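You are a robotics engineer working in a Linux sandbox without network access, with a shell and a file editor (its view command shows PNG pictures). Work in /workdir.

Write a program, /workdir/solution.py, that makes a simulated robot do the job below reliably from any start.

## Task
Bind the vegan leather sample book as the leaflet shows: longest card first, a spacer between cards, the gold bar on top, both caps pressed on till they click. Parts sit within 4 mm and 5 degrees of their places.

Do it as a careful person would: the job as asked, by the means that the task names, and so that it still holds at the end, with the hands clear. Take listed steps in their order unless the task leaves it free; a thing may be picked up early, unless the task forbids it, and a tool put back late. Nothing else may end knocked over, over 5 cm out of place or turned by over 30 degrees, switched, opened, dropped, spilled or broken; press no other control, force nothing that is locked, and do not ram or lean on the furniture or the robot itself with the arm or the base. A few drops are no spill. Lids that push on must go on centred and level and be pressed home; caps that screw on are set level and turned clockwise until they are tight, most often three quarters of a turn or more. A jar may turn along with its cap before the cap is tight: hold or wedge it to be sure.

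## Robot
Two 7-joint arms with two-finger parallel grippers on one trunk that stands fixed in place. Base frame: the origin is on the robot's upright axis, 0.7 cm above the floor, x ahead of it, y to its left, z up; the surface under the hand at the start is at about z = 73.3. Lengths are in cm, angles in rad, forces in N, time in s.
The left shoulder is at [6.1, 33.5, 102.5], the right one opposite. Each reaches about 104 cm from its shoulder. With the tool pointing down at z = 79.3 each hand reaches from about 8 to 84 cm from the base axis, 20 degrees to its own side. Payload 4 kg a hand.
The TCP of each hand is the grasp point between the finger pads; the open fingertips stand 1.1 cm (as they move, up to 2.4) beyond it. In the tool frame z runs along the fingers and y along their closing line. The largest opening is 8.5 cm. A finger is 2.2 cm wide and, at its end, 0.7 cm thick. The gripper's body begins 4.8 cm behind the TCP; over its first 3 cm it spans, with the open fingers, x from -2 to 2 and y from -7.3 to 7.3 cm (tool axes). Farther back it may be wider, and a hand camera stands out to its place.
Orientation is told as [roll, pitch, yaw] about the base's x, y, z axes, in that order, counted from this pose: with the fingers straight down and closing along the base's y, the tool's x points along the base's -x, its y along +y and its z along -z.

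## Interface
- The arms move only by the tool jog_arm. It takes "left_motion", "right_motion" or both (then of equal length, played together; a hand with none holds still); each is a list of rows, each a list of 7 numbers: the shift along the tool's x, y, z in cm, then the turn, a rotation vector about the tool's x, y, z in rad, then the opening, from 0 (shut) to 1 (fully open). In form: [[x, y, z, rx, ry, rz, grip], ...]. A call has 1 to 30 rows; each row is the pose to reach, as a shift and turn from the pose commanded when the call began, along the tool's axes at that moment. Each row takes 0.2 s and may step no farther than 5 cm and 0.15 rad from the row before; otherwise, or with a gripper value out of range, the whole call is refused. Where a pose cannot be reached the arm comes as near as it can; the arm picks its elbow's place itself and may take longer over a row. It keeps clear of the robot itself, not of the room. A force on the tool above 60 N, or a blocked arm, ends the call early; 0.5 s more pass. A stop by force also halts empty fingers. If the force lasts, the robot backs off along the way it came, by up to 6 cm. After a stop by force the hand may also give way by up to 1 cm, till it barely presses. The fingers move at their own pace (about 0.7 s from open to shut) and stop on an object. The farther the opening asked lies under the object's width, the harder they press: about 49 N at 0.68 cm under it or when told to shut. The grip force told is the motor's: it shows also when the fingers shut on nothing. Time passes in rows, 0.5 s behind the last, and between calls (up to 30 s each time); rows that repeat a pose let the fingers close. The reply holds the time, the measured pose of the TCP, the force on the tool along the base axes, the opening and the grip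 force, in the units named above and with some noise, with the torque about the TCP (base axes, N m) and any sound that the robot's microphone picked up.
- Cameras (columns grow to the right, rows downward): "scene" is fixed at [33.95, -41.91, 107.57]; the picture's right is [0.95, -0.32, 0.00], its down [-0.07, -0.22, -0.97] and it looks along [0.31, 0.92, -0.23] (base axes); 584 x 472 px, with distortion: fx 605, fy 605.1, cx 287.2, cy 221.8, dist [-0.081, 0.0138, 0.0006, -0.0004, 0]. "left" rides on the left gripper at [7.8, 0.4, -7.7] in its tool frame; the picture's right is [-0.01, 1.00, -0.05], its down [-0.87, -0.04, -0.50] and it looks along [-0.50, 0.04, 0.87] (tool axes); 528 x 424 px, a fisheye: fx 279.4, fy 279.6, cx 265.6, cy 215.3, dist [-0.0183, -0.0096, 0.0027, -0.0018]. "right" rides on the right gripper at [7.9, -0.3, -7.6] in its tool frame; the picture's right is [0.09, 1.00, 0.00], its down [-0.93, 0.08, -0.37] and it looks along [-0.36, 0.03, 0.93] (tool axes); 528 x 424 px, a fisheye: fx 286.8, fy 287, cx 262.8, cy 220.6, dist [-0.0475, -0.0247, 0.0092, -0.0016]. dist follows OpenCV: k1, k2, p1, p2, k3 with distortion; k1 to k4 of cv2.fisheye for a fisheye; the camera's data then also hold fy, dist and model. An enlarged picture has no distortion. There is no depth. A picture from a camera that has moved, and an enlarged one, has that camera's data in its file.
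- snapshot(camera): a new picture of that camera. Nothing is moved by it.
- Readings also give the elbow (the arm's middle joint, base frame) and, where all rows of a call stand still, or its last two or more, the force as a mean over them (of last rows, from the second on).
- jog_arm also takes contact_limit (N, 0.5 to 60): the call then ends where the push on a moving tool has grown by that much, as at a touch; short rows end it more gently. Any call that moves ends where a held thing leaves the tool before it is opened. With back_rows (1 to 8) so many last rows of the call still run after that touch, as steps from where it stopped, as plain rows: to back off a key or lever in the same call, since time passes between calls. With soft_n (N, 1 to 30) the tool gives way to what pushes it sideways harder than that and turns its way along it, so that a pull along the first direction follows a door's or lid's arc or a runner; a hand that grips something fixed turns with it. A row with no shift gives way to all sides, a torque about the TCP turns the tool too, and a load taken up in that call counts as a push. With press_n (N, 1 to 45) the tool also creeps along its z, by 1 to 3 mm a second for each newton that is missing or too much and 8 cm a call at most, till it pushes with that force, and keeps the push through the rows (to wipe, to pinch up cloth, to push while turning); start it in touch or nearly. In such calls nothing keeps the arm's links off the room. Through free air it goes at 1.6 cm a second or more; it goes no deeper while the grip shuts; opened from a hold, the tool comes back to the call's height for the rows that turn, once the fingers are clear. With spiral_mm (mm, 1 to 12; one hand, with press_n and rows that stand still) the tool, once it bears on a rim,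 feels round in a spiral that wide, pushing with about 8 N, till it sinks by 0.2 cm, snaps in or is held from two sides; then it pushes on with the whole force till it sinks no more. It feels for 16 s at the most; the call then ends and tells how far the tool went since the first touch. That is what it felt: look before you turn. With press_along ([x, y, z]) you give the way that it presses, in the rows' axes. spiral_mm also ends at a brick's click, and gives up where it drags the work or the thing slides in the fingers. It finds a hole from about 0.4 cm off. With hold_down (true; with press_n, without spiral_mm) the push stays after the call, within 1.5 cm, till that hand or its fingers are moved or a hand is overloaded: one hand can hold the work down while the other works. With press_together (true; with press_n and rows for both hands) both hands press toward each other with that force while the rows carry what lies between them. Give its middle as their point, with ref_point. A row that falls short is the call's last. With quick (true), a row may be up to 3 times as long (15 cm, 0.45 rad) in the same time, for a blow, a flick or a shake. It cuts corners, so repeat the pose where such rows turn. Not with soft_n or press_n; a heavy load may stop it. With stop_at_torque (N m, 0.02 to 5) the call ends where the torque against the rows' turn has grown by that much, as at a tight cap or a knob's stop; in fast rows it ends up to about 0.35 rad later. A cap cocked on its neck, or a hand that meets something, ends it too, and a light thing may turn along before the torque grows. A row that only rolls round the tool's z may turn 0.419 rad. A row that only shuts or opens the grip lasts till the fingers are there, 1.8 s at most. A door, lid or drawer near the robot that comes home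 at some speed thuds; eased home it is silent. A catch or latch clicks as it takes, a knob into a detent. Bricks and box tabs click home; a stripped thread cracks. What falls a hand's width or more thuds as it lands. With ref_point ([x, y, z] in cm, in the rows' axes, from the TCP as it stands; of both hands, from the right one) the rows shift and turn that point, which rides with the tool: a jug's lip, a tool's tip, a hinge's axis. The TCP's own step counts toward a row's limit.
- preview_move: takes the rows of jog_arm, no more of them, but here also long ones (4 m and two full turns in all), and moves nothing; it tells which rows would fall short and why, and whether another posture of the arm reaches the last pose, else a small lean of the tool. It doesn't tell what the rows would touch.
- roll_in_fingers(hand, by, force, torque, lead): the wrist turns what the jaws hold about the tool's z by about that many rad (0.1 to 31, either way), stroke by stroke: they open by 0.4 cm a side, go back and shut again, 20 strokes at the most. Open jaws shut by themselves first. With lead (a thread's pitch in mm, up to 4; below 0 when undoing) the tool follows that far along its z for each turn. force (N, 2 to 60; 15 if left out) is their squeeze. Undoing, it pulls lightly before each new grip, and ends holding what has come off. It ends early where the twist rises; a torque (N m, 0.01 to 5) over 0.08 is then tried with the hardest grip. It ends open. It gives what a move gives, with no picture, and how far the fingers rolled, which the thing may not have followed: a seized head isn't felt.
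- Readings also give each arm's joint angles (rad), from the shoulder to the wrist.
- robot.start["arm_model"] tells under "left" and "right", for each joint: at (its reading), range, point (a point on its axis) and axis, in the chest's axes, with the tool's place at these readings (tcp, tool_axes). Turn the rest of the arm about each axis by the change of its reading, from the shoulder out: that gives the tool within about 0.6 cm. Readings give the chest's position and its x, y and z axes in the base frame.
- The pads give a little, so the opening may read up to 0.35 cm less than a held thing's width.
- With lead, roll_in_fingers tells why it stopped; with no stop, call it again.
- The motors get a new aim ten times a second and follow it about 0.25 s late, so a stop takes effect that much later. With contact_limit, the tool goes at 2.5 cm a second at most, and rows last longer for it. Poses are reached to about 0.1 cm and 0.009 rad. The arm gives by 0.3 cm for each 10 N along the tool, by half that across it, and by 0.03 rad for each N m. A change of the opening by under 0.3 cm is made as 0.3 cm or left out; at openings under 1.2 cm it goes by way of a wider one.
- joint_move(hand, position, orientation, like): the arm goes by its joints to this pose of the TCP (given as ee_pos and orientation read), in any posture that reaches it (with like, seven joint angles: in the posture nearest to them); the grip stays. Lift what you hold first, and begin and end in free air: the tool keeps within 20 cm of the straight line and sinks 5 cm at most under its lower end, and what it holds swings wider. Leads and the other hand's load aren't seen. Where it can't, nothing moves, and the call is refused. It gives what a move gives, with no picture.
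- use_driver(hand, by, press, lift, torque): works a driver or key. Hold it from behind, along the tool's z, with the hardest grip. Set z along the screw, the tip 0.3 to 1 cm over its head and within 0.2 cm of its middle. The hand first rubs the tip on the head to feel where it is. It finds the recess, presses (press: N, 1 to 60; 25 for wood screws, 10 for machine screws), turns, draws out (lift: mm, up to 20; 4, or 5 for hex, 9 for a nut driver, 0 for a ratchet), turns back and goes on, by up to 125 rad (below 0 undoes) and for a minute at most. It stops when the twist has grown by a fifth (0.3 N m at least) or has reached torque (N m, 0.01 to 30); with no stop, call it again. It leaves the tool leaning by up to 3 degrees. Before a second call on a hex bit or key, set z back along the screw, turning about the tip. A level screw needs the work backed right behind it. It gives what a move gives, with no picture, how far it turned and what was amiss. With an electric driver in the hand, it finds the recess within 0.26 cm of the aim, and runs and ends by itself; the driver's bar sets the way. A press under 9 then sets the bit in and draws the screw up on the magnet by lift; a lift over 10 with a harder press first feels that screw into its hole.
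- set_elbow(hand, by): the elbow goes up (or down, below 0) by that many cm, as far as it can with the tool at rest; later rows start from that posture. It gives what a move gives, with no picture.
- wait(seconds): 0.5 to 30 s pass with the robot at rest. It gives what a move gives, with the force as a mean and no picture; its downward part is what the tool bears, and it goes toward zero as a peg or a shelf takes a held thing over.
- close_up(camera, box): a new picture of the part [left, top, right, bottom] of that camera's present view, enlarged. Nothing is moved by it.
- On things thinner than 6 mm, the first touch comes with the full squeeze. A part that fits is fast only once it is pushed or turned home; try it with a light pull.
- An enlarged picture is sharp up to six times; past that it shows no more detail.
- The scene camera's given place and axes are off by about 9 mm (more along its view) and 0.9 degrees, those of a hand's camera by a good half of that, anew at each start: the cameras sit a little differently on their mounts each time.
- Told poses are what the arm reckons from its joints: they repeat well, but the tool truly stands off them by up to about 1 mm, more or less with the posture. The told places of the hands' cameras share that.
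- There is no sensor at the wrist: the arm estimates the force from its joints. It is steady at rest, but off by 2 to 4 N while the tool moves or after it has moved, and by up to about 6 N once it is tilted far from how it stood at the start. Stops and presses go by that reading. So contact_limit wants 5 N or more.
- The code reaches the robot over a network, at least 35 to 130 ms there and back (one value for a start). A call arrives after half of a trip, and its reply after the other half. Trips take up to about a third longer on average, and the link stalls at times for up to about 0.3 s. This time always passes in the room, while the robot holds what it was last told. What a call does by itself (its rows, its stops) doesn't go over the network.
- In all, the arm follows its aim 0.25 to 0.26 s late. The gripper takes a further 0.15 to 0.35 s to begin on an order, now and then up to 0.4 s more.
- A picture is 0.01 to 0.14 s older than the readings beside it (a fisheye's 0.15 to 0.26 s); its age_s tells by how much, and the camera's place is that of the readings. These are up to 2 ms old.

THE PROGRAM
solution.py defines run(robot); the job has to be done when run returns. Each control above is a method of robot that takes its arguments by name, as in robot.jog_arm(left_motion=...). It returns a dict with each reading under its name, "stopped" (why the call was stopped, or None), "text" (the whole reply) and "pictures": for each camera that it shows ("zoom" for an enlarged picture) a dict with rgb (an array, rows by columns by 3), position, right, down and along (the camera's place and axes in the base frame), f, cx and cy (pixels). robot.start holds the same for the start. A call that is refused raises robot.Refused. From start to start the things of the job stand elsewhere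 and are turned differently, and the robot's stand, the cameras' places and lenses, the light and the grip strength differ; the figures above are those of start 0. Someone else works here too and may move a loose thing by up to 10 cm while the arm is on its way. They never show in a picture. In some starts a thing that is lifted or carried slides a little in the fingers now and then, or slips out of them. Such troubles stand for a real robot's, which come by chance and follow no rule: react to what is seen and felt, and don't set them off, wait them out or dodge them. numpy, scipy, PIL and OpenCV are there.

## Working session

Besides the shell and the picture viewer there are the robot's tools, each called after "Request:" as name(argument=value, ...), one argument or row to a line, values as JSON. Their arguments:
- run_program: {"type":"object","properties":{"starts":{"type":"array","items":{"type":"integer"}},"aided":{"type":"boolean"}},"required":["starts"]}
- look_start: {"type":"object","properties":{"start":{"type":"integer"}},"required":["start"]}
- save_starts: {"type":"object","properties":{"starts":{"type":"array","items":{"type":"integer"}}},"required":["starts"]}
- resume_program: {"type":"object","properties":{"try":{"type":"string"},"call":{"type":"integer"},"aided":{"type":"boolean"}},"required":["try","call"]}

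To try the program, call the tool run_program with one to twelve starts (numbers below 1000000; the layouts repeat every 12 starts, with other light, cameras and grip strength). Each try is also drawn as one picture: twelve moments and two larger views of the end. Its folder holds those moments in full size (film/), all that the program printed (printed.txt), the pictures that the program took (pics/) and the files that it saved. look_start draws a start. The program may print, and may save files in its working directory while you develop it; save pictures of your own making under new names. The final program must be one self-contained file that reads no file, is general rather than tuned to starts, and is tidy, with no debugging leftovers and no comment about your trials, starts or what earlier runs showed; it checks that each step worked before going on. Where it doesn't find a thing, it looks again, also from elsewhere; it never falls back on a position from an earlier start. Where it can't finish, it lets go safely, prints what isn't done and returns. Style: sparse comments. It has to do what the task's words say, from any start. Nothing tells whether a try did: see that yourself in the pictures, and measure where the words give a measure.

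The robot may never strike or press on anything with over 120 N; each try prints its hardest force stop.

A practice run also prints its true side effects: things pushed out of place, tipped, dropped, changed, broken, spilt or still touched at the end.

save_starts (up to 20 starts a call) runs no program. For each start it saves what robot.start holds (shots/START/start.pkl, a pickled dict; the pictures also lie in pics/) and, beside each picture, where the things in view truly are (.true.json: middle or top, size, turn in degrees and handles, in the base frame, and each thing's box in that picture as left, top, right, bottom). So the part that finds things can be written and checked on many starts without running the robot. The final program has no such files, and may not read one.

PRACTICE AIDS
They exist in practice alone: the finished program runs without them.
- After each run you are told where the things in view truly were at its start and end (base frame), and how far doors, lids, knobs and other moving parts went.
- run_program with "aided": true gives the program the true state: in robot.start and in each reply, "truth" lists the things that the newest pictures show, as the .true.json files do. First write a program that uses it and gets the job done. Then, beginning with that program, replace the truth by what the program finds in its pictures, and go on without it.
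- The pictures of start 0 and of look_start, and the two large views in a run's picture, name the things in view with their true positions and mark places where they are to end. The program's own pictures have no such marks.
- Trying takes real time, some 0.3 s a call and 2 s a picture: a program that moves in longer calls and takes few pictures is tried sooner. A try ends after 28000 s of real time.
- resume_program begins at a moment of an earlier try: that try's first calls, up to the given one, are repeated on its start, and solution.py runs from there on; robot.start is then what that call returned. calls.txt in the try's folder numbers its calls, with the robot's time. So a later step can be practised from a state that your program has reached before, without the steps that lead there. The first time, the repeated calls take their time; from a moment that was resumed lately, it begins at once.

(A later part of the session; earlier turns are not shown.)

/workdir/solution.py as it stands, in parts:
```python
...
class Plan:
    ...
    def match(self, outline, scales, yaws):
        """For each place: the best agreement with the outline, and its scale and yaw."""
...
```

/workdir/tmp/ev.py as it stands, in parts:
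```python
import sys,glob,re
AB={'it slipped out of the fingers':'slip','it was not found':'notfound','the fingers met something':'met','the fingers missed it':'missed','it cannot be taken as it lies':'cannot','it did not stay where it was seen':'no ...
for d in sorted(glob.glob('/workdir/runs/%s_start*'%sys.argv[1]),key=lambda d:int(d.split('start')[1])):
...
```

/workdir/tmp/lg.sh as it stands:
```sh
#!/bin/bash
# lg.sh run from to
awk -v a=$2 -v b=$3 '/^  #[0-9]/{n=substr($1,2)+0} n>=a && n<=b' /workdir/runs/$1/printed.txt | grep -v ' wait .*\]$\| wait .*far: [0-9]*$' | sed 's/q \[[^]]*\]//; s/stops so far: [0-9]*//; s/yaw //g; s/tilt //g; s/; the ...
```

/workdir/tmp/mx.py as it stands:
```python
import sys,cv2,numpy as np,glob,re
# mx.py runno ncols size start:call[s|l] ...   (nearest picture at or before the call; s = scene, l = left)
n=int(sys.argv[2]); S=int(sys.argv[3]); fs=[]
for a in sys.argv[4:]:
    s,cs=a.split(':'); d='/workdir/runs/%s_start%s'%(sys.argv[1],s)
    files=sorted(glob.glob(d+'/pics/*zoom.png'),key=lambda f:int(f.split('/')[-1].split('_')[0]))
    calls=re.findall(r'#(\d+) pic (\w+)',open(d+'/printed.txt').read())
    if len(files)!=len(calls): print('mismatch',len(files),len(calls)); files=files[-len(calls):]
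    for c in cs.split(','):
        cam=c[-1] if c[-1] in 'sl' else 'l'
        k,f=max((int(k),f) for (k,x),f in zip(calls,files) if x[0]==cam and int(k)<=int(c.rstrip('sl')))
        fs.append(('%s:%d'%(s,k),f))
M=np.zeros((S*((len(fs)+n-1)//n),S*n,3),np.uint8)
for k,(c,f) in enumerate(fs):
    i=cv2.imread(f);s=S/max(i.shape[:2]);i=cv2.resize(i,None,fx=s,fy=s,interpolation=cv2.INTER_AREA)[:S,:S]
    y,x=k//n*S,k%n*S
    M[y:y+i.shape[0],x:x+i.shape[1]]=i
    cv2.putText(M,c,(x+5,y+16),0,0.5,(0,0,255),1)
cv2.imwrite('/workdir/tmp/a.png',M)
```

Request:
run_program(
  starts=[90,91,92,93,94,95,96,97,98,99,100,101],
)

```text
start 90: the program ran to its end; ended at 778 s after 558 calls; force stops 0; side effects: none; picture: runs/024_start90/film.png
truly, at the start (base frame, cm): sample book base middle [74.8, 40.9, 77.4], turned -75.0 degrees; cork sample card middle [70.9, 65.2, 75.6], turned -93.0 degrees; spacer strip middle [53.0, 50.8, 75.6], turned -5.0 degrees; vinyl sample card middle [70.4, 24.3, 75.6], turned -100.0 degrees; spacer strip middle [52.4, 46.3, 75.6], turned 177.0 degrees; pineapple sample card middle [69.5, 15.0, 75.6], turned -100.0 degrees; spacer strip middle [52.0, 41.4, 75.6], turned -173.0 degrees; grape sample card middle [72.4, 55.8, 75.6], turned -93.0 degrees; spacer strip middle [52.0, 36.6, 75.6], turned -20.0 degrees; cactus sample card middle [55.7, 26.8, 75.6], turned -100.0 degrees; spacer strip middle [59.7, 50.2, 75.6], turned 174.0 degrees; mushroom sample card middle [57.3, 65.9, 75.6], turned -93.0 degrees; spacer strip middle [59.2, 45.5, 75.6], turned 168.0 degrees; algae sample card middle [55.4, 17.4, 75.6], turned -100.0 degrees; spacer strip middle [58.9, 40.3, 75.6], turned -2.0 degrees; apple sample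 card middle [58.1, 56.5, 75.6], turned -93.0 degrees
truly, at the end (base frame, cm): sample book base middle [74.8, 40.9, 77.4], turned -75.0 degrees; cork sample card middle [74.8, 40.9, 75.8], turned -75.0 degrees; spacer strip middle [80.9, 42.6, 78.0], turned -75.0 degrees; vinyl sample card middle [75.4, 41.1, 76.3], turned -75.0 degrees; spacer strip middle [80.9, 42.5, 78.5], turned 105.0 degrees; pineapple sample card middle [76.0, 41.3, 76.8], turned -75.0 degrees; spacer strip middle [80.9, 42.5, 76.4], turned 105.0 degrees; grape sample card middle [76.6, 41.3, 77.3], turned -75.0 degrees; spacer strip middle [80.9, 42.5, 77.0], turned -75.0 degrees; cactus sample card middle [77.2, 41.5, 77.8], turned -75.0 degrees; spacer strip middle [80.9, 42.5, 77.5], turned 105.0 degrees; mushroom sample card middle [77.8, 41.7, 78.4], turned -75.0 degrees; spacer strip middle [80.9, 42.6, 79.1], turned 105.0 degrees; algae sample card middle [78.4, 41.9, 78.9], turned -75.0 degrees; spacer strip middle [80.8, 42.5, 75.9], turned -75.0 degrees; apple sample card middle [79.0, 42.0, 79.4], turned -75.0 degrees

start 91: the program ran to its end; ended at 783 s after 543 calls; force stops 0; side effects: none; picture: runs/024_start91/film.png
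truly, at the start (base frame, cm): sample book base middle [76.4, 45.9, 77.4], turned -165.0 degrees; cork sample card middle [68.5, 75.3, 75.7], turned -81.0 degrees; spacer strip middle [49.4, 53.2, 75.5], turned -155.0 degrees; vinyl sample card middle [65.5, 31.1, 75.7], turned -85.0 degrees; spacer strip middle [50.5, 47.7, 75.5], turned -168.0 degrees; pineapple sample card middle [66.9, 22.0, 75.7], turned -85.0 degrees; spacer strip middle [51.2, 43.6, 75.5], turned 19.0 degrees; grape sample card middle [71.9, 66.6, 75.7], turned -81.0 degrees; spacer strip middle [52.6, 38.6, 75.5], turned -11.0 degrees; cactus sample card middle [49.2, 29.7, 75.7], turned -85.0 degrees; spacer strip middle [57.0, 55.0, 75.5], turned 178.0 degrees; mushroom sample card middle [53.7, 73.0, 75.7], turned -81.0 degrees; spacer strip middle [57.8, 50.0, 75.5], turned -176.0 degrees; algae sample card middle [51.3, 20.7, 75.7], turned -85.0 degrees; spacer strip middle [58.8, 45.0, 75.5], turned 13.0 degrees; apple sample card middle [56.4, 64.2, 75.7], turned -81.0 degrees
truly, at the end (base frame, cm): sample book base middle [76.4, 45.9, 77.4], turned -165.0 degrees; cork sample card middle [76.3, 46.0, 75.8], turned -165.0 degrees; spacer strip middle [77.9, 39.8, 78.0], turned -165.0 degrees; vinyl sample card middle [76.5, 45.4, 76.3], turned -165.0 degrees; spacer strip middle [78.0, 39.8, 76.4], turned -165.0 degrees; pineapple sample card middle [76.6, 44.8, 76.8], turned -165.0 degrees; spacer strip middle [77.9, 39.9, 77.0], turned 15.0 degrees; grape sample card middle [76.8, 44.1, 77.3], turned -165.0 degrees; spacer strip middle [78.0, 39.9, 79.1], turned 15.0 degrees; cactus sample card middle [77.0, 43.6, 77.9], turned -165.0 degrees; spacer strip middle [78.0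, 39.9, 78.6], turned -165.0 degrees; mushroom sample card middle [77.1, 42.9, 78.4], turned -165.0 degrees; spacer strip middle [78.0, 39.9, 77.5], turned -165.0 degrees; algae sample card middle [77.3, 42.4, 78.9], turned -165.0 degrees; spacer strip middle [77.9, 39.9, 75.9], turned 15.0 degrees; apple sample card middle [77.5, 41.7, 79.5], turned -166.0 degrees

start 92: the program ran to its end; ended at 866 s after 569 calls; force stops 0; side effects: none; picture: runs/024_start92/film.png
truly, at the start (base frame, cm): sample book base middle [71.4, 50.2, 78.6], turned -175.0 degrees; cork sample card middle [66.9, 73.2, 76.9], turned -93.0 degrees; spacer strip middle [45.3, 54.8, 76.8], turned 24.0 degrees; vinyl sample card middle [69.1, 35.5, 76.9], turned -80.0 degrees; spacer strip middle [47.2, 50.3, 76.8], turned 14.0 degrees; pineapple sample card middle [71.3, 27.1, 76.9], turned -80.0 degrees; spacer strip middle [49.0, 44.6, 76.8], turned 20.0 degrees; grape sample card middle [68.5, 64.5, 76.9], turned -93.0 degrees; spacer strip middle [50.8, 39.7, 76.8], turned 18.0 degrees; cactus sample card middle [53.8, 32.8, 76.9], turned -80.0 degrees; spacer strip middle [51.5, 57.6, 76.8], turned -163.0 degrees; mushroom sample card middle [52.7, 73.9, 76.9], turned -93.0 degrees; spacer strip middle [53.7, 52.6, 76.8], turned 41.0 degrees; algae sample card middle [56.6, 24.5, 76.9], turned -80.0 degrees; spacer strip middle [55.7, 47.2, 76.8], turned -137.0 degrees; apple sample card middle [53.6, 65.2, 76.9], turned -93.0 degrees
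truly, at the end (base frame, cm): sample book base middle [71.3, 50.2, 78.6], turned -176.0 degrees; cork sample card middle [71.3, 50.2, 77.0], turned -176.0 degrees; spacer strip middle [71.7, 44.0, 79.7], turned 4.0 degrees; vinyl sample card middle [71.3, 49.6, 77.5], turned -176.0 degrees; spacer strip middle [71.7, 44.0, 77.6], turned 4.0 degrees; pineapple sample card middle [71.4, 49.0, 78.0], turned -176.0 degrees; spacer strip middle [71.7, 43.9, 79.2], turned 4.0 degrees; grape sample card middle [71.4, 48.4, 78.5], turned -176.0 degrees; spacer strip middle [71.7, 44.0, 78.2], turned 4.0 degrees; cactus sample card middle [71.4, 47.8, 79.1], turned -176.0 degrees; spacer strip middle [71.6, 43.9, 80.3], turned -176.0 degrees; mushroom sample card middle [71.5, 47.1, 79.6], turned -176.0 degrees; spacer strip middle [71.7, 44.0, 77.1], turned 3.0 degrees; algae sample card middle [71.5, 46.5, 80.1], turned -176.0 degrees; spacer strip middle [71.7, 43.9, 78.7], turned -177.0 degrees; apple sample card middle [71.5, 45.9, 80.7], turned -176.0 degrees

start 93: the program ran to its end; ended at 766 s after 544 calls; force stops 0; side effects: none; picture: runs/024_start93/film.png
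truly, at the start (base frame, cm): sample book base middle [66.9, 51.9, 77.3], turned -103.0 degrees; cork sample card middle [69.9, 78.5, 75.7], turned -91.0 degrees; spacer strip middle [43.1, 58.9, 75.5], turned 9.0 degrees; vinyl sample card middle [70.2, 34.7, 75.7], turned -84.0 degrees; spacer strip middle [42.8, 53.7, 75.5], turned -12.0 degrees; pineapple sample card middle [71.8, 25.1, 75.7], turned -84.0 degrees; spacer strip middle [42.3, 48.7, 75.5], turned -7.0 degrees; grape sample card middle [71.6, 68.8, 75.7], turned -91.0 degrees; spacer strip middle [42.3, 43.8, 75.5], turned -4.0 degrees; cactus sample card middle [55.7, 33.3, 75.7], turned -84.0 degrees; spacer strip middle [50.6, 58.4, 75.5], turned -173.0 degrees; mushroom sample card middle [56.6, 78.7, 75.7], turned -91.0 degrees; spacer strip middle [50.4, 53.3, 75.5], turned 24.0 degrees; algae sample card middle [57.9, 23.7, 75.7], turned -84.0 degrees; spacer strip middle [49.3, 48.5, 75.5], turned -176.0 degrees; apple sample card middle [57.6, 69.0, 75.7], turned -91.0 degrees
truly, at the end (base frame, cm): sample book base middle [67.0, 51.9, 77.3], turned -102.0 degrees; cork sample card middle [66.9, 52.0, 75.7], turned -102.0 degrees; spacer strip middle [73.1, 50.7, 76.9], turned 78.0 degrees; vinyl sample card middle [67.5, 51.9, 76.2], turned -102.0 degrees; spacer strip middle [73.1, 50.7, 76.4], turned 78.0 degrees; pineapple sample card middle [68.1, 51.7, 76.7], turned -102.0 degrees; spacer strip middle [73.2, 50.6, 78.5], turned 78.0 degrees; grape sample card middle [68.7, 51.6, 77.3], turned -102.0 degrees; spacer strip middle [73.1, 50.7, 79.0], turned 78.0 degrees; cactus sample card middle [69.4, 51.4, 77.8], turned -102.0 degrees; spacer strip middle [73.2, 50.7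, 77.4], turned -102.0 degrees; mushroom sample card middle [70.0, 51.3, 78.3], turned -102.0 degrees; spacer strip middle [73.1, 50.7, 75.8], turned 78.0 degrees; algae sample card middle [70.6, 51.2, 78.8], turned -102.0 degrees; spacer strip middle [73.1, 50.6, 78.0], turned -102.0 degrees; apple sample card middle [71.2, 51.1, 79.4], turned -102.0 degrees

start 94: the program ran to its end; ended at 793 s after 547 calls; force stops 0; side effects: none; picture: runs/024_start94/film.png
truly, at the start (base frame, cm): sample book base middle [68.4, 55.4, 78.4], turned -86.0 degrees; cork sample card middle [70.0, 79.2, 76.4], turned -86.0 degrees; spacer strip middle [43.8, 58.4, 76.4], turned -172.0 degrees; vinyl sample card middle [69.3, 38.4, 76.4], turned -84.0 degrees; spacer strip middle [43.8, 53.2, 76.4], turned 174.0 degrees; pineapple sample card middle [70.8, 29.7, 76.4], turned -84.0 degrees; spacer strip middle [44.4, 48.5, 76.4], turned 2.0 degrees; grape sample card middle [72.5, 70.5, 76.4], turned -86.0 degrees; spacer strip middle [44.6, 44.3, 76.4], turned 170.0 degrees; cactus sample card middle [54.5, 37.0, 76.4], turned -84.0 degrees; spacer strip middle [50.9, 58.4, 76.4], turned 178.0 degrees; mushroom sample card middle [56.4, 78.2, 76.4], turned -86.0 degrees; spacer strip middle [51.4, 54.3, 76.4], turned 2.0 degrees; algae sample card middle [56.6, 28.3, 76.4], turned -84.0 degrees; spacer strip middle [51.5, 49.3, 76.4], turned 5.0 degrees; apple sample card middle [58.2, 69.5, 76.4], turned -86.0 degrees
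truly, at the end (base frame, cm): sample book base middle [68.4, 55.4, 78.4], turned -86.0 degrees; cork sample card middle [68.3, 55.4, 76.7], turned -86.0 degrees; spacer strip middle [75.1, 55.8, 80.3], turned -86.0 degrees; vinyl sample card middle [68.9, 55.4, 77.3], turned -87.0 degrees; spacer strip middle [75.2, 55.9, 77.4], turned 94.0 degrees; pineapple sample card middle [69.6, 55.5, 77.8], turned -86.0 degrees; spacer strip middle [75.1, 55.9, 78.5], turned -86.0 degrees; grape sample card middle [70.3, 55.5, 78.4], turned -86.0 degrees; spacer strip middle [75.1, 55.8, 79.1], turned -86.0 degrees; cactus sample card middle [71.0, 55.6, 78.9], turned -86.0 degrees; spacer strip middle [75.1, 55.9, 79.7], turned 94.0 degrees; mushroom sample card middle [71.7, 55.6, 79.5], turned -86.0 degrees; spacer strip middle [75.2, 55.9, 76.8], turned -86.0 degrees; algae sample card middle [72.4, 55.6, 80.1], turned -86.0 degrees; spacer strip middle [75.1, 55.9, 78.0], turned 94.0 degrees; apple sample card middle [73.0, 55.7, 80.7], turned -87.0 degrees

start 95: the program ran to its end; ended at 747 s after 549 calls; force stops 0; side effects: none; picture: runs/024_start95/film.png
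truly, at the start (base frame, cm): sample book base middle [70.0, 46.5, 78.0], turned -101.0 degrees; cork sample card middle [64.7, 73.6, 76.6], turned -96.0 degrees; spacer strip middle [45.8, 53.8, 76.3], turned 11.0 degrees; vinyl sample card middle [68.6, 31.7, 76.6], turned -87.0 degrees; spacer strip middle [46.9, 49.1, 76.3], turned 14.0 degrees; pineapple sample card middle [69.6, 22.3, 76.6], turned -87.0 degrees; spacer strip middle [48.1, 43.6, 76.3], turned -157.0 degrees; grape sample card middle [65.5, 64.0, 76.6], turned -96.0 degrees; spacer strip middle [48.3, 38.3, 76.3], turned 20.0 degrees; cactus sample card middle [53.9, 31.0, 76.6], turned -87.0 degrees; spacer strip middle [53.1, 54.9, 76.3], turned -10.0 degrees; mushroom sample card middle [51.3, 75.1, 76.6], turned -96.0 degrees; spacer strip middle [53.8, 50.1, 76.3], turned 32.0 degrees; algae sample card middle [55.5, 21.7, 76.6], turned -87.0 degrees; spacer strip middle [55.6, 44.9, 76.3], turned 35.0 degrees; apple sample card middle [51.5, 65.6, 76.6], turned -96.0 degrees
truly, at the end (base frame, cm): sample book base middle [67.8, 46.0, 78.0], turned -101.0 degrees; cork sample card middle [67.7, 46.0, 76.4], turned -101.0 degrees; spacer strip middle [73.8, 44.8, 78.6], turned 79.0 degrees; vinyl sample card middle [68.3, 45.9, 76.9], turned -101.0 degrees; spacer strip middle [73.8, 44.8, 78.1], turned 79.0 degrees; pineapple sample card middle [68.9, 45.8, 77.5], turned -101.0 degrees; spacer strip middle [73.8, 44.8, 77.1], turned -101.0 degrees; grape sample card middle [69.5, 45.6, 78.0], turned -101.0 degrees; spacer strip middle [73.7, 44.8, 77.6], turned 79.0 degrees; cactus sample card middle [70.1, 45.5, 78.5], turned -101.0 degrees; spacer strip middle [73.8, 44.8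, 79.1], turned 79.0 degrees; mushroom sample card middle [70.7, 45.5, 79.0], turned -102.0 degrees; spacer strip middle [73.7, 44.8, 76.6], turned 79.0 degrees; algae sample card middle [71.3, 45.3, 79.5], turned -101.0 degrees; spacer strip middle [73.8, 44.8, 79.7], turned 79.0 degrees; apple sample card middle [71.9, 45.2, 80.0], turned -101.0 degrees

start 96: the program ran to its end; ended at 767 s after 554 calls; force stops 0; side effects: none; picture: runs/024_start96/film.png
truly, at the start (base frame, cm): sample book base middle [80.7, 35.2, 76.9], turned -86.0 degrees; cork sample card middle [74.2, 61.5, 75.3], turned -111.0 degrees; spacer strip middle [60.4, 45.5, 75.2], turned -23.0 degrees; vinyl sample card middle [71.4, 20.1, 75.3], turned -107.0 degrees; spacer strip middle [58.8, 41.4, 75.2], turned -16.0 degrees; pineapple sample card middle [69.3, 11.1, 75.3], turned -107.0 degrees; spacer strip middle [57.0, 37.3, 75.2], turned -11.0 degrees; grape sample card middle [72.7, 52.2, 75.3], turned -111.0 degrees; spacer strip middle [55.4, 32.4, 75.2], turned 174.0 degrees; cactus sample card middle [57.1, 24.5, 75.3], turned -107.0 degrees; spacer strip middle [67.2, 42.8, 75.2], turned -12.0 degrees; mushroom sample card middle [61.4, 66.4, 75.3], turned -111.0 degrees; spacer strip middle [65.0, 38.4, 75.2], turned 164.0 degrees; algae sample card middle [55.6, 15.3, 75.3], turned -107.0 degrees; spacer strip middle [63.4, 33.9, 75.2], turned 147.0 degrees; apple sample card middle [59.2, 57.4, 75.3], turned -111.0 degrees
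truly, at the end (base frame, cm): sample book base middle [80.9, 35.2, 76.9], turned -86.0 degrees; cork sample card middle [80.8, 35.3, 75.3], turned -86.0 degrees; spacer strip middle [87.3, 35.7, 77.1], turned -86.0 degrees; vinyl sample card middle [81.4, 35.3, 75.8], turned -86.0 degrees; spacer strip middle [87.3, 35.7, 78.7], turned -86.0 degrees; pineapple sample card middle [82.0, 35.3, 76.4], turned -86.0 degrees; spacer strip middle [87.2, 35.7, 76.0], turned -86.0 degrees; grape sample card middle [82.7, 35.4, 76.9], turned -86.0 degrees; spacer strip middle [87.2, 35.7, 75.4], turned 94.0 degrees; cactus sample card middle [83.3, 35.4, 77.4], turned -86.0 degrees; spacer strip middle [87.3, 35.7, 77.6], turned -86.0 degrees; mushroom sample card middle [84.0, 35.5, 78.0], turned -86.0 degrees; spacer strip middle [87.2, 35.6, 78.1], turned 94.0 degrees; algae sample card middle [84.6, 35.5, 78.5], turned -86.0 degrees; spacer strip middle [87.3, 35.7, 76.5], turned 94.0 degrees; apple sample card middle [85.3, 35.5, 79.1], turned -86.0 degrees

start 97: the program ran to its end; ended at 821 s after 543 calls; force stops 0; side effects: none; picture: runs/024_start97/film.png
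truly, at the start (base frame, cm): sample book base middle [76.3, 41.0, 78.1], turned -83.0 degrees; cork sample card middle [71.2, 65.7, 76.6], turned -89.0 degrees; spacer strip middle [54.2, 48.8, 76.5], turned -16.0 degrees; vinyl sample card middle [69.9, 22.0, 76.6], turned -103.0 degrees; spacer strip middle [52.6, 43.6, 76.5], turned -20.0 degrees; pineapple sample card middle [68.4, 13.1, 76.6], turned -103.0 degrees; spacer strip middle [51.0, 39.2, 76.5], turned -34.0 degrees; grape sample card middle [73.3, 56.7, 76.6], turned -89.0 degrees; spacer strip middle [49.6, 34.9, 76.5], turned -2.0 degrees; cactus sample card middle [55.6, 25.3, 76.6], turned -103.0 degrees; spacer strip middle [61.2, 46.4, 76.5], turned 147.0 degrees; mushroom sample card middle [57.8, 65.4, 76.6], turned -89.0 degrees; spacer strip middle [59.5, 42.1, 76.5], turned -14.0 degrees; algae sample card middle [54.8, 16.3, 76.6], turned -103.0 degrees; spacer strip middle [57.6, 36.9, 76.5], turned 172.0 degrees; apple sample card middle [59.2, 56.4, 76.6], turned -89.0 degrees
truly, at the end (base frame, cm): sample book base middle [76.7, 40.9, 78.1], turned -82.0 degrees; cork sample card middle [76.6, 41.0, 76.6], turned -82.0 degrees; spacer strip middle [82.6, 41.8, 77.2], turned -82.0 degrees; vinyl sample card middle [77.2, 41.1, 77.1], turned -82.0 degrees; spacer strip middle [82.7, 41.8, 78.7], turned -82.0 degrees; pineapple sample card middle [77.8, 41.2, 77.6], turned -82.0 degrees; spacer strip middle [82.7, 41.8, 79.3], turned 98.0 degrees; grape sample card middle [78.3, 41.2, 78.1], turned -82.0 degrees; spacer strip middle [82.6, 41.8, 77.7], turned -82.0 degrees; cactus sample card middle [79.0, 41.3, 78.6], turned -82.0 degrees; spacer strip middle [82.6, 41.8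, 76.7], turned 98.0 degrees; mushroom sample card middle [79.6, 41.4, 79.1], turned -82.0 degrees; spacer strip middle [82.6, 41.8, 78.2], turned -82.0 degrees; algae sample card middle [80.1, 41.4, 79.6], turned -82.0 degrees; spacer strip middle [82.6, 41.8, 79.8], turned 98.0 degrees; apple sample card middle [80.8, 41.6, 80.1], turned -82.0 degrees

start 98: the program ran to its end; ended at 901 s after 606 calls; force stops 0; side effects: none; picture: runs/024_start98/film.png
truly, at the start (base frame, cm): sample book base middle [71.7, 49.5, 77.4], turned -109.0 degrees; cork sample card middle [67.7, 73.0, 75.6], turned -93.0 degrees; spacer strip middle [48.5, 55.4, 75.3], turned -153.0 degrees; vinyl sample card middle [68.8, 31.6, 75.6], turned -84.0 degrees; spacer strip middle [48.6, 49.8, 75.3], turned 164.0 degrees; pineapple sample card middle [70.4, 22.3, 75.6], turned -84.0 degrees; spacer strip middle [48.3, 45.0, 75.3], turned 175.0 degrees; grape sample card middle [69.3, 63.5, 75.6], turned -93.0 degrees; spacer strip middle [48.0, 39.3, 75.3], turned 179.0 degrees; cactus sample card middle [52.1, 29.9, 75.6], turned -84.0 degrees; spacer strip middle [56.2, 55.5, 75.3], turned 171.0 degrees; mushroom sample card middle [52.4, 73.7, 75.6], turned -93.0 degrees; spacer strip middle [56.4, 50.1, 75.3], turned 5.0 degrees; algae sample card middle [54.4, 20.7, 75.6], turned -84.0 degrees; spacer strip middle [56.3, 44.2, 75.3], turned 174.0 degrees; apple sample card middle [53.3, 64.3, 75.6], turned -93.0 degrees
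truly, at the end (base frame, cm): sample book base middle [69.4, 49.0, 77.4], turned -109.0 degrees; cork sample card middle [69.3, 49.1, 75.7], turned -109.0 degrees; spacer strip middle [75.8, 46.9, 77.5], turned -109.0 degrees; vinyl sample card middle [70.0, 48.8, 76.2], turned -109.0 degrees; spacer strip middle [75.8, 46.8, 78.1], turned -109.0 degrees; pineapple sample card middle [70.6, 48.6, 76.8], turned -109.0 degrees; spacer strip middle [75.7, 46.9, 75.8], turned -109.0 degrees; grape sample card middle [71.2, 48.4, 77.3], turned -109.0 degrees; spacer strip middle [75.7, 46.9, 76.4], turned -109.0 degrees; cactus sample card middle [71.8, 48.2, 77.9], turned -109.0 degrees; spacer strip middle [75.8, 46.9, 78.6], turned -109.0 degrees; mushroom sample card middle [72.5, 48.0, 78.4], turned -109.0 degrees; spacer strip middle [75.7, 46.9, 79.2], turned 71.0 degrees; algae sample card middle [73.1, 47.8, 79.0], turned -109.0 degrees; spacer strip middle [75.8, 46.9, 76.9], turned -109.0 degrees; apple sample card middle [73.7, 47.6, 79.6], turned -109.0 degrees

start 99: the program ran to its end; ended at 831 s after 578 calls; force stops 0; side effects: none; picture: runs/024_start99/film.png
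truly, at the start (base frame, cm): sample book base middle [69.3, 52.2, 77.5], turned -75.0 degrees; cork sample card middle [55.6, 79.7, 75.9], turned -70.0 degrees; spacer strip middle [47.2, 56.1, 76.0], turned -154.0 degrees; vinyl sample card middle [69.6, 37.0, 75.9], turned -78.0 degrees; spacer strip middle [48.5, 51.6, 76.0], turned -164.0 degrees; pineapple sample card middle [72.1, 28.9, 75.9], turned -78.0 degrees; spacer strip middle [48.7, 46.9, 76.0], turned 7.0 degrees; grape sample card middle [60.5, 72.5, 75.9], turned -70.0 degrees; spacer strip middle [49.0, 42.6, 76.0], turned -4.0 degrees; cactus sample card middle [53.4, 33.6, 75.9], turned -78.0 degrees; spacer strip middle [55.4, 57.0, 76.0], turned 155.0 degrees; mushroom sample card middle [41.4, 74.4, 75.9], turned -70.0 degrees; spacer strip middle [55.4, 53.0, 76.0], turned -22.0 degrees; algae sample card middle [56.5, 25.6, 75.9], turned -78.0 degrees; spacer strip middle [56.3, 48.3, 76.0], turned -16.0 degrees; apple sample card middle [45.6, 67.0, 75.9], turned -70.0 degrees
truly, at the end (base frame, cm): sample book base middle [69.4, 52.3, 77.5], turned -75.0 degrees; cork sample card middle [69.2, 52.2, 76.0], turned -75.0 degrees; spacer strip middle [75.1, 53.8, 78.2], turned -75.0 degrees; vinyl sample card middle [69.9, 52.4, 76.5], turned -75.0 degrees; spacer strip middle [75.2, 53.8, 79.2], turned -75.0 degrees; pineapple sample card middle [70.4, 52.5, 77.0], turned -75.0 degrees; spacer strip middle [75.1, 53.8, 78.7], turned -75.0 degrees; grape sample card middle [71.0, 52.7, 77.5], turned -75.0 degrees; spacer strip middle [75.2, 53.8, 77.6], turned -75.0 degrees; cactus sample card middle [71.6, 52.9, 78.0], turned -75.0 degrees; spacer strip middle [75.1, 53.8,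 76.1], turned 105.0 degrees; mushroom sample card middle [72.2, 53.0, 78.5], turned -75.0 degrees; spacer strip middle [75.1, 53.8, 76.6], turned -75.0 degrees; algae sample card middle [72.8, 53.1, 79.0], turned -75.0 degrees; spacer strip middle [75.1, 53.8, 77.1], turned -75.0 degrees; apple sample card middle [73.4, 53.3, 79.5], turned -75.0 degrees

start 100: the program ran to its end; ended at 754 s after 543 calls; force stops 0; side effects: none; picture: runs/024_start100/film.png
truly, at the start (base frame, cm): sample book base middle [81.1, 36.5, 78.3], turned -105.0 degrees; cork sample card middle [83.8, 63.4, 76.3], turned -101.0 degrees; spacer strip middle [55.0, 46.9, 76.2], turned 178.0 degrees; vinyl sample card middle [76.6, 23.3, 76.3], turned -93.0 degrees; spacer strip middle [55.5, 42.3, 76.2], turned 22.0 degrees; pineapple sample card middle [76.9, 14.8, 76.3], turned -93.0 degrees; spacer strip middle [55.5, 37.6, 76.2], turned -7.0 degrees; grape sample card middle [84.1, 54.6, 76.3], turned -101.0 degrees; spacer strip middle [56.0, 32.4, 76.2], turned 177.0 degrees; cactus sample card middle [60.9, 24.2, 76.3], turned -93.0 degrees; spacer strip middle [63.1, 47.9, 76.2], turned 166.0 degrees; mushroom sample card middle [69.6, 66.2, 76.3], turned -101.0 degrees; spacer strip middle [63.0, 42.6, 76.2], turned -179.0 degrees; algae sample card middle [61.7, 15.5, 76.3], turned -93.0 degrees; spacer strip middle [64.0, 38.0, 76.2], turned 12.0 degrees; apple sample card middle [69.2, 57.5, 76.3], turned -101.0 degrees
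truly, at the end (base frame, cm): sample book base middle [81.2, 36.4, 78.3], turned -105.0 degrees; cork sample card middle [81.0, 36.4, 76.6], turned -105.0 degrees; spacer strip middle [87.8, 34.6, 77.9], turned -105.0 degrees; vinyl sample card middle [81.7, 36.3, 77.2], turned -105.0 degrees; spacer strip middle [87.8, 34.7, 80.2], turned 75.0 degrees; pineapple sample card middle [82.4, 36.1, 77.7], turned -105.0 degrees; spacer strip middle [87.8, 34.6, 77.3], turned 75.0 degrees; grape sample card middle [83.0, 35.9, 78.3], turned -105.0 degrees; spacer strip middle [87.8, 34.6, 78.5], turned -104.0 degrees; cactus sample card middle [83.7, 35.8, 78.9], turned -105.0 degrees; spacer strip middle [87.8, 34.7, 79.1], turned -105.0 degrees; mushroom sample card middle [84.4, 35.6, 79.5], turned -105.0 degrees; spacer strip middle [87.8, 34.7, 79.6], turned -105.0 degrees; algae sample card middle [85.1, 35.4, 80.1], turned -105.0 degrees; spacer strip middle [87.8, 34.6, 76.7], turned 75.0 degrees; apple sample card middle [85.7, 35.2, 80.6], turned -105.0 degrees

start 101: the program ran to its end; ended at 813 s after 543 calls; force stops 0; side effects: none; picture: runs/024_start101/film.png
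truly, at the start (base frame, cm): sample book base middle [75.2, 43.6, 77.5], turned -86.0 degrees; cork sample card middle [71.0, 72.6, 75.6], turned -86.0 degrees; spacer strip middle [53.3, 52.5, 75.4], turned 177.0 degrees; vinyl sample card middle [74.3, 30.0, 75.6], turned -94.0 degrees; spacer strip middle [53.9, 47.6, 75.4], turned -17.0 degrees; pineapple sample card middle [74.3, 21.2, 75.6], turned -94.0 degrees; spacer strip middle [54.3, 43.1, 75.4], turned 179.0 degrees; grape sample card middle [73.7, 64.1, 75.6], turned -86.0 degrees; spacer strip middle [54.9, 38.4, 75.4], turned -175.0 degrees; cactus sample card middle [57.9, 31.2, 75.7], turned -94.0 degrees; spacer strip middle [60.9, 53.2, 75.4], turned -159.0 degrees; mushroom sample card middle [56.0, 71.6, 75.6], turned -86.0 degrees; spacer strip middle [61.0, 48.8, 75.4], turned 1.0 degrees; algae sample card middle [58.6, 22.4, 75.6], turned -94.0 degrees; spacer strip middle [61.8, 43.8, 75.4], turned -177.0 degrees; apple sample card middle [57.9, 63.0, 75.6], turned -86.0 degrees
truly, at the end (base frame, cm): sample book base middle [75.4, 43.6, 77.5], turned -86.0 degrees; cork sample card middle [75.3, 43.5, 75.7], turned -86.0 degrees; spacer strip middle [82.3, 44.1, 77.6], turned 94.0 degrees; vinyl sample card middle [75.9, 43.6, 76.3], turned -86.0 degrees; spacer strip middle [82.2, 44.0, 75.9], turned 94.0 degrees; pineapple sample card middle [76.6, 43.7, 76.9], turned -86.0 degrees; spacer strip middle [82.3, 44.1, 78.2], turned -86.0 degrees; grape sample card middle [77.4, 43.7, 77.4], turned -86.0 degrees; spacer strip middle [82.2, 44.1, 78.8], turned -86.0 degrees; cactus sample card middle [78.1, 43.9, 78.0], turned -86.0 degrees; spacer strip middle [82.3, 44.1,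 77.0], turned -86.0 degrees; mushroom sample card middle [78.8, 43.9, 78.6], turned -86.0 degrees; spacer strip middle [82.2, 44.1, 76.4], turned -86.0 degrees; algae sample card middle [79.5, 43.9, 79.2], turned -86.0 degrees; spacer strip middle [82.3, 44.1, 79.3], turned 94.0 degrees; apple sample card middle [80.2, 43.9, 79.8], turned -86.0 degrees
```

```bash
cd /workdir && python3 tmp/ev.py 024 600 | sed 's/STOP force on th/SF/g; s/notfound/nf/g'; python3 tmp/mx.py 024 6 230 $(for s in 90 91 92 93 94 95 96 97 98 99 100 101; do echo $s:9999s; done)
```

```text
90 558 |card0 71:AGAIN entry -0.010 81:AGAIN entry 0.013 DONE
91 543 DONE
92 569 |bar7 463:STOP held thing  464:slip 480:stray(0,0) 481:rescue DONE
93 544 DONE
94 547 DONE
95 549 51:DRAW 2.500 DONE
96 554 |cap8 518:AGAIN cap DONE
97 543 DONE
98 606 51:DRAW 2.500 |cap8 536:notstay DONE
99 578 |cap8 541:notstay DONE
100 543 |cap8 505:clicked False DONE
101 543 DONE
```

View /workdir/tmp/a.png

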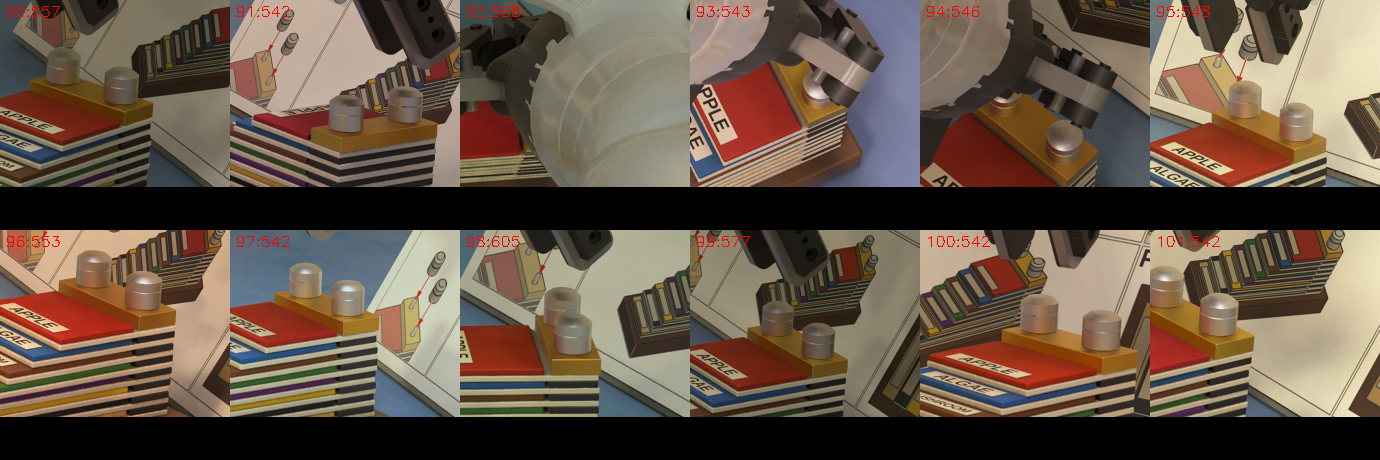

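```bash
cd /workdir/tmp && ./lg.sh 024_start90 64 92 190 | grep 'held\|tips\|AGAIN'; echo; ./lg.sh 024_start98 528 562 170 | grep -v 'jog_arm\|joint_move\|draw\|lean'; echo; ./lg.sh 024_start99 535 556 170 | grep -v 'jog_arm\|joint_move\|draw\|lean'; echo;  ./lg.sh 024_start96 512 526 170 | grep -v 'joint_move'; ./lg.sh 024_start100 494 514 130
```

```text
tips <posts [81.01 42.56 80.87] 15.1 0.0 0.0 s0.956 q0.86>
held <card0 [78.08 41.76 82.85] 15.0 -0.1 -0.2 s0.956 q0.94> <card0 [78.09 41.72 82.82] 15.1 -0.3 -0.3 s0.956 q1.00>
held <card0 [81.01 42.61 81.41] 15.6 0.1 -0.0 s0.956 q1.00> <card0 [80.99 42.59 81.44] 15.6 0.0 -0.0 s0.956 q0.97>
held <card0 [81.02 42.58 80.25] 15.6 0.1 -0.0 s0.956 q1.00> <card0 [80.95 42.54 80.86] 15.6 -0.3 -6.8 s0.956 q0.97>
AGAIN entry -0.010
tips <posts [80.97 42.54 80.87] 15.6 0.0 0.0 s0.956 q0.89>
held <card0 [78.13 41.8 82.77] 15.6 0.1 -0.0 s0.956 q1.00> <card0 [78.09 41.8 82.95] 15.5 -0.1 -1.0 s0.956 q1.00>
held <card0 [80.98 42.57 81.33] 15.0 -0.2 0.2 s0.956 q1.00> <card0 [80.97 42.57 81.33] 15.0 -0.2 0.0 s0.956 q1.00>
held <card0 [80.99 42.55 80.24] 15.0 -0.2 0.2 s0.956 q1.00> <card0 [80.97 42.56 80.75] 15.0 0.1 -6.3 s0.956 q0.84>
AGAIN entry 0.013
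tips <posts [80.98 42.55 80.87] 15.2 0.0 0.0 s0.956 q0.89>
held <card0 [78.06 41.71 82.85] 15.1 -0.2 0.2 s0.956 q1.00> <card0 [78.08 41.72 82.86] 15.1 0.1 -0.2 s0.956 q1.00>
held <card0 [81. 42.51 80.27] 15.1 0.1 -0.2 s0.956 q1.00> <card0 [80.97 42.54 80.31] 15.0 0.1 -0.7 s0.956 q0.86>
tips <posts [80.94 42.57 80.87] 15.2 0.0 0.0 s0.956 q0.74>

 #529 pic left 110
placed <bar [75.67 46.86 80.4 ] -19.0 -0.0 0.0 s1.036 q0.84> <bar [75.74 46.88 80.26] -19.1 0.1 0.0 s1.036 q0.90> bar
===== cap 8
 #533 pic left 111
seen <cap [66.17 40.06 74.8 ] -4.6 0.0 0.0 s1.036 q0.97>
 #536 pic left 112
close <cap [66.17 40.06 74.8 ] 6.2 -0.0 -0.0 s1.036 q0.00>
TROUBLE it did not stay where it was seen
 #542 pic left 113
 #545 pic left 114
stock <cap [62.46 44.45 74.8 ] 4.5 0.0 0.0 s1.036 q0.95>
stock <cap [72.28 56.79 74.8 ] -0.6 -0.0 -0.0 s1.036 q0.93>
 #550 pic left 115
seen <cap [62.42 44.45 74.8 ] -6.2 0.0 -0.0 s1.036 q0.95>
 #553 pic left 116
close <cap [62.4 44.42 74.8 ] 70.9 -0.0 -0.0 s1.038 q1.00>
grasp 5.600 2.554
 #562 pic left 117
tips <posts [75.67 46.86 81.23] -19.0 0.0 0.0 s1.036 q0.96>
posts now <posts [75.67 46.87 81.23] -19.0 -0.0 0.0 s1.036 q1.00>
held <cap [68.64 44.02 83.24] 10.8 -0.3 0.1 s1.036 q1.00> <cap [68.67 44.07 83.24] 8.9 -0.3 0.1 s1.034 q1.00>

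 #538 pic left 112
seen <cap [65.01 44.89 75.21] -0.1 0.0 -0.0 s0.923 q0.96>
 #541 pic left 113
close <cap [65.01 44.89 75.21] 100.9 0.0 0.0 s0.923 q0.00>
TROUBLE it did not stay where it was seen
 #549 pic left 114
 #552 pic left 115
stock <cap [69.67 41.91 75.21] 44.8 0.0 -0.0 s0.923 q0.92>
 #555 pic left 116
seen <cap [69.91 42.08 75.21] -2.7 0.0 0.0 s0.923 q0.95>

 #512 jog_arm [79.23, 23.63, 76.13] F [-0.4, 1.7, 0.0] w 1.49 78.9 
 #513 jog_arm [79.25, 23.6, 84.27] F [-0.8, 1.0, -0.1] w 1.49 79.3 
 #516 pic left 111
tips <posts [87.19 35.54 80.61] 4.0 0.0 0.0 s0.988 q0.97>
posts now <posts [87.19 35.55 80.61] 4.0 -0.0 -0.0 s0.988 q1.00>
held <cap [81.5 33.55 82.62] 1.5 -0.1 0.1 s0.988 q1.00> <cap [81.51 33.48 82.62] 1.1 -0.1 0.1 s0.990 q0.94>
 #517 jog_arm [86.7, 33.76, 83.74] F [-0.8, 3.2, -2.5] w 1.49 78.1 
 #518 jog_arm [86.76, 33.71, 83.42] F [0.1, 2.6, 2.9] w 1.49 78.9 
AGAIN cap
 #519 jog_arm [86.69, 33.69, 84.22] F [0.5, 2.3, -1.1] w 1.49 78.9 
 #522 pic left 112
tips <posts [87.22 35.52 80.61] 4.0 0.0 0.0 s0.988 q0.97>
posts now <posts [87.21 35.52 80.61] 4.1 -0.0 -0.0 s0.988 q1.00>
held <cap [81.48 33.71 82.56] 1.5 -0.1 0.2 s0.988 q0.94> <cap [81.49 33.69 82.56] 1.6 -0.1 0.2 s0.991 q0.88>
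 #523 jog_arm [86.68, 34.0, 83.66] F [0.0, 1.8, -2.1] w 1.49 78.5 
 #524 jog_arm [86.71, 33.91, 82.86] F [-0.2, 1.6, -0.2] w 1.49 78.7 
 #525 jog_arm [86.75, 33.9, 82.75] F [-3.0, 1.0, 4.8] w 1.49 78.7 
 #526 jog_arm [86.71, 33.91, 82.64] F [0.1, 1.7, 0.3] w 1.49 78.8 heard: snap
 #494 pic left 111
tips <posts [87.74 34.68 82.32] -15.3 0.0 0.0 s1.060 q0.96>
posts now <posts [87.74 34.68 82.32] -15.1 -0.0 0.0 s1.060 q1.00>
held <cap [80.71 32.84 84.41] 0.9 -0.2 -0.0 s1.060 q1.00> <cap [80.71 32.86 84.41] 0.7 -0.2 -0.0 s1.060 q0.97>
 #495 jog_arm [86.71, 32.9, 85.49] F [-2.7, 2.1, -1.3] w 1.57 42.1 
 #496 jog_arm [86.68, 32.9, 84.7] F [-1.8, 1.6, -0.8] w 1.57 41.9 
 #497 jog_arm [86.73, 32.91, 84.41] F [-4.4, 2.0, 4.6] w 1.57 41.8 
 #498 jog_arm [86.67, 32.91, 84.31] F [0.3, 0.9, -1.1] w 1.57 41.8 
 #500 jog_arm [86.61, 32.9, 84.36] F [-2.5, 2.0, 0.4] w 1.57 41.9 
 #502 jog_arm [86.66, 32.89, 84.2] F [-1.7, 1.7, -1.3] w 1.57 42.3 
 #504 jog_arm [86.69, 32.91, 84.22] F [-2.7, 0.8, 0.0] w 1.57 41.6 
clicked False
 #506 jog_arm [86.7, 32.91, 84.24] F [-1.9, 0.4, -0.1] w 2.12 0.0 
 #507 jog_arm [86.71, 32.89, 85.95] F [-2.0, 1.0, -1.7] w 2.12 0.0 
 #508 jog_arm [86.89, 33.04, 86.99] F [-2.4, 2.0, -0.4] w 2.12 0.0 
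 #509 jog_arm [86.87, 32.95, 87.0] F [-2.5, 1.9, -1.7] w 0.0 30.3 
 #510 jog_arm [86.89, 33.0, 85.94] F [-2.4, 0.9, 0.4] w 0.0 30.4 
 #511 jog_arm [86.96, 32.98, 85.55] F [-2.4, 1.8, 3.7] w 0.0 31.7 
 #512 jog_arm [86.92, 32.95, 85.46] F [-1.2, 2.1, 0.9] w 0.0 31.9 heard: snap
 #514 jog_arm [86.83, 33.0, 86.88] F [-3.1, 2.8, -1.5] w 0.0 31.0 
```

```bash
cd /workdir && cat > release.py <<'E'
import glob,re,ast,builtins
out=[]
for f in sorted(glob.glob('src/[a-y]_*.py')):
    for l in open(f):
        s=l.strip()
        if re.match(r'(for \w+ in [\w.]+: )?(log|side)\(',s) or s.endswith('# DEV'): continue
        out.append(l)
src=''.join(out); open('solution.py','w').write(src)
tree=ast.parse(src)
defined={n.name for n in ast.walk(tree) if isinstance(n,(ast.FunctionDef,ast.ClassDef))}
stores={n.id for n in ast.walk(tree) if isinstance(n,ast.Name) and isinstance(n.ctx,ast.Store)}|{a.arg for a in ast.walk(tree) if isinstance(a,ast.arg)}|{(a.asname or a.name) for n in ast.walk(tree) if isinstance(n,(ast.Import,ast.ImportFrom)) for a in n.names}|{h.name for h in ast.walk(tree) if isinstance(h,ast.ExceptHandler)}
loads={n.id for n in ast.walk(tree) if isinstance(n,ast.Name) and isinstance(n.ctx,ast.Load)}
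attrs={n.attr for n in ast.walk(tree) if isinstance(n,ast.Attribute) and isinstance(n.ctx,ast.Load)}
sattrs={n.attr for n in ast.walk(tree) if isinstance(n,ast.Attribute) and isinstance(n.ctx,ast.Store)}
print('undefined',loads-defined-stores-set(dir(builtins)))
print('unused',(defined|stores)-loads-attrs-{None,'_','__init__','run'}, sattrs-attrs)
print('lines',len(out),'longest',max(map(len,out)),'prints',src.count('print('))
E
python3 release.py; cp -r src tmp/src_024
```

```text
undefined set()
unused set() {'force'}
lines 1483 longest 120 prints 12
```

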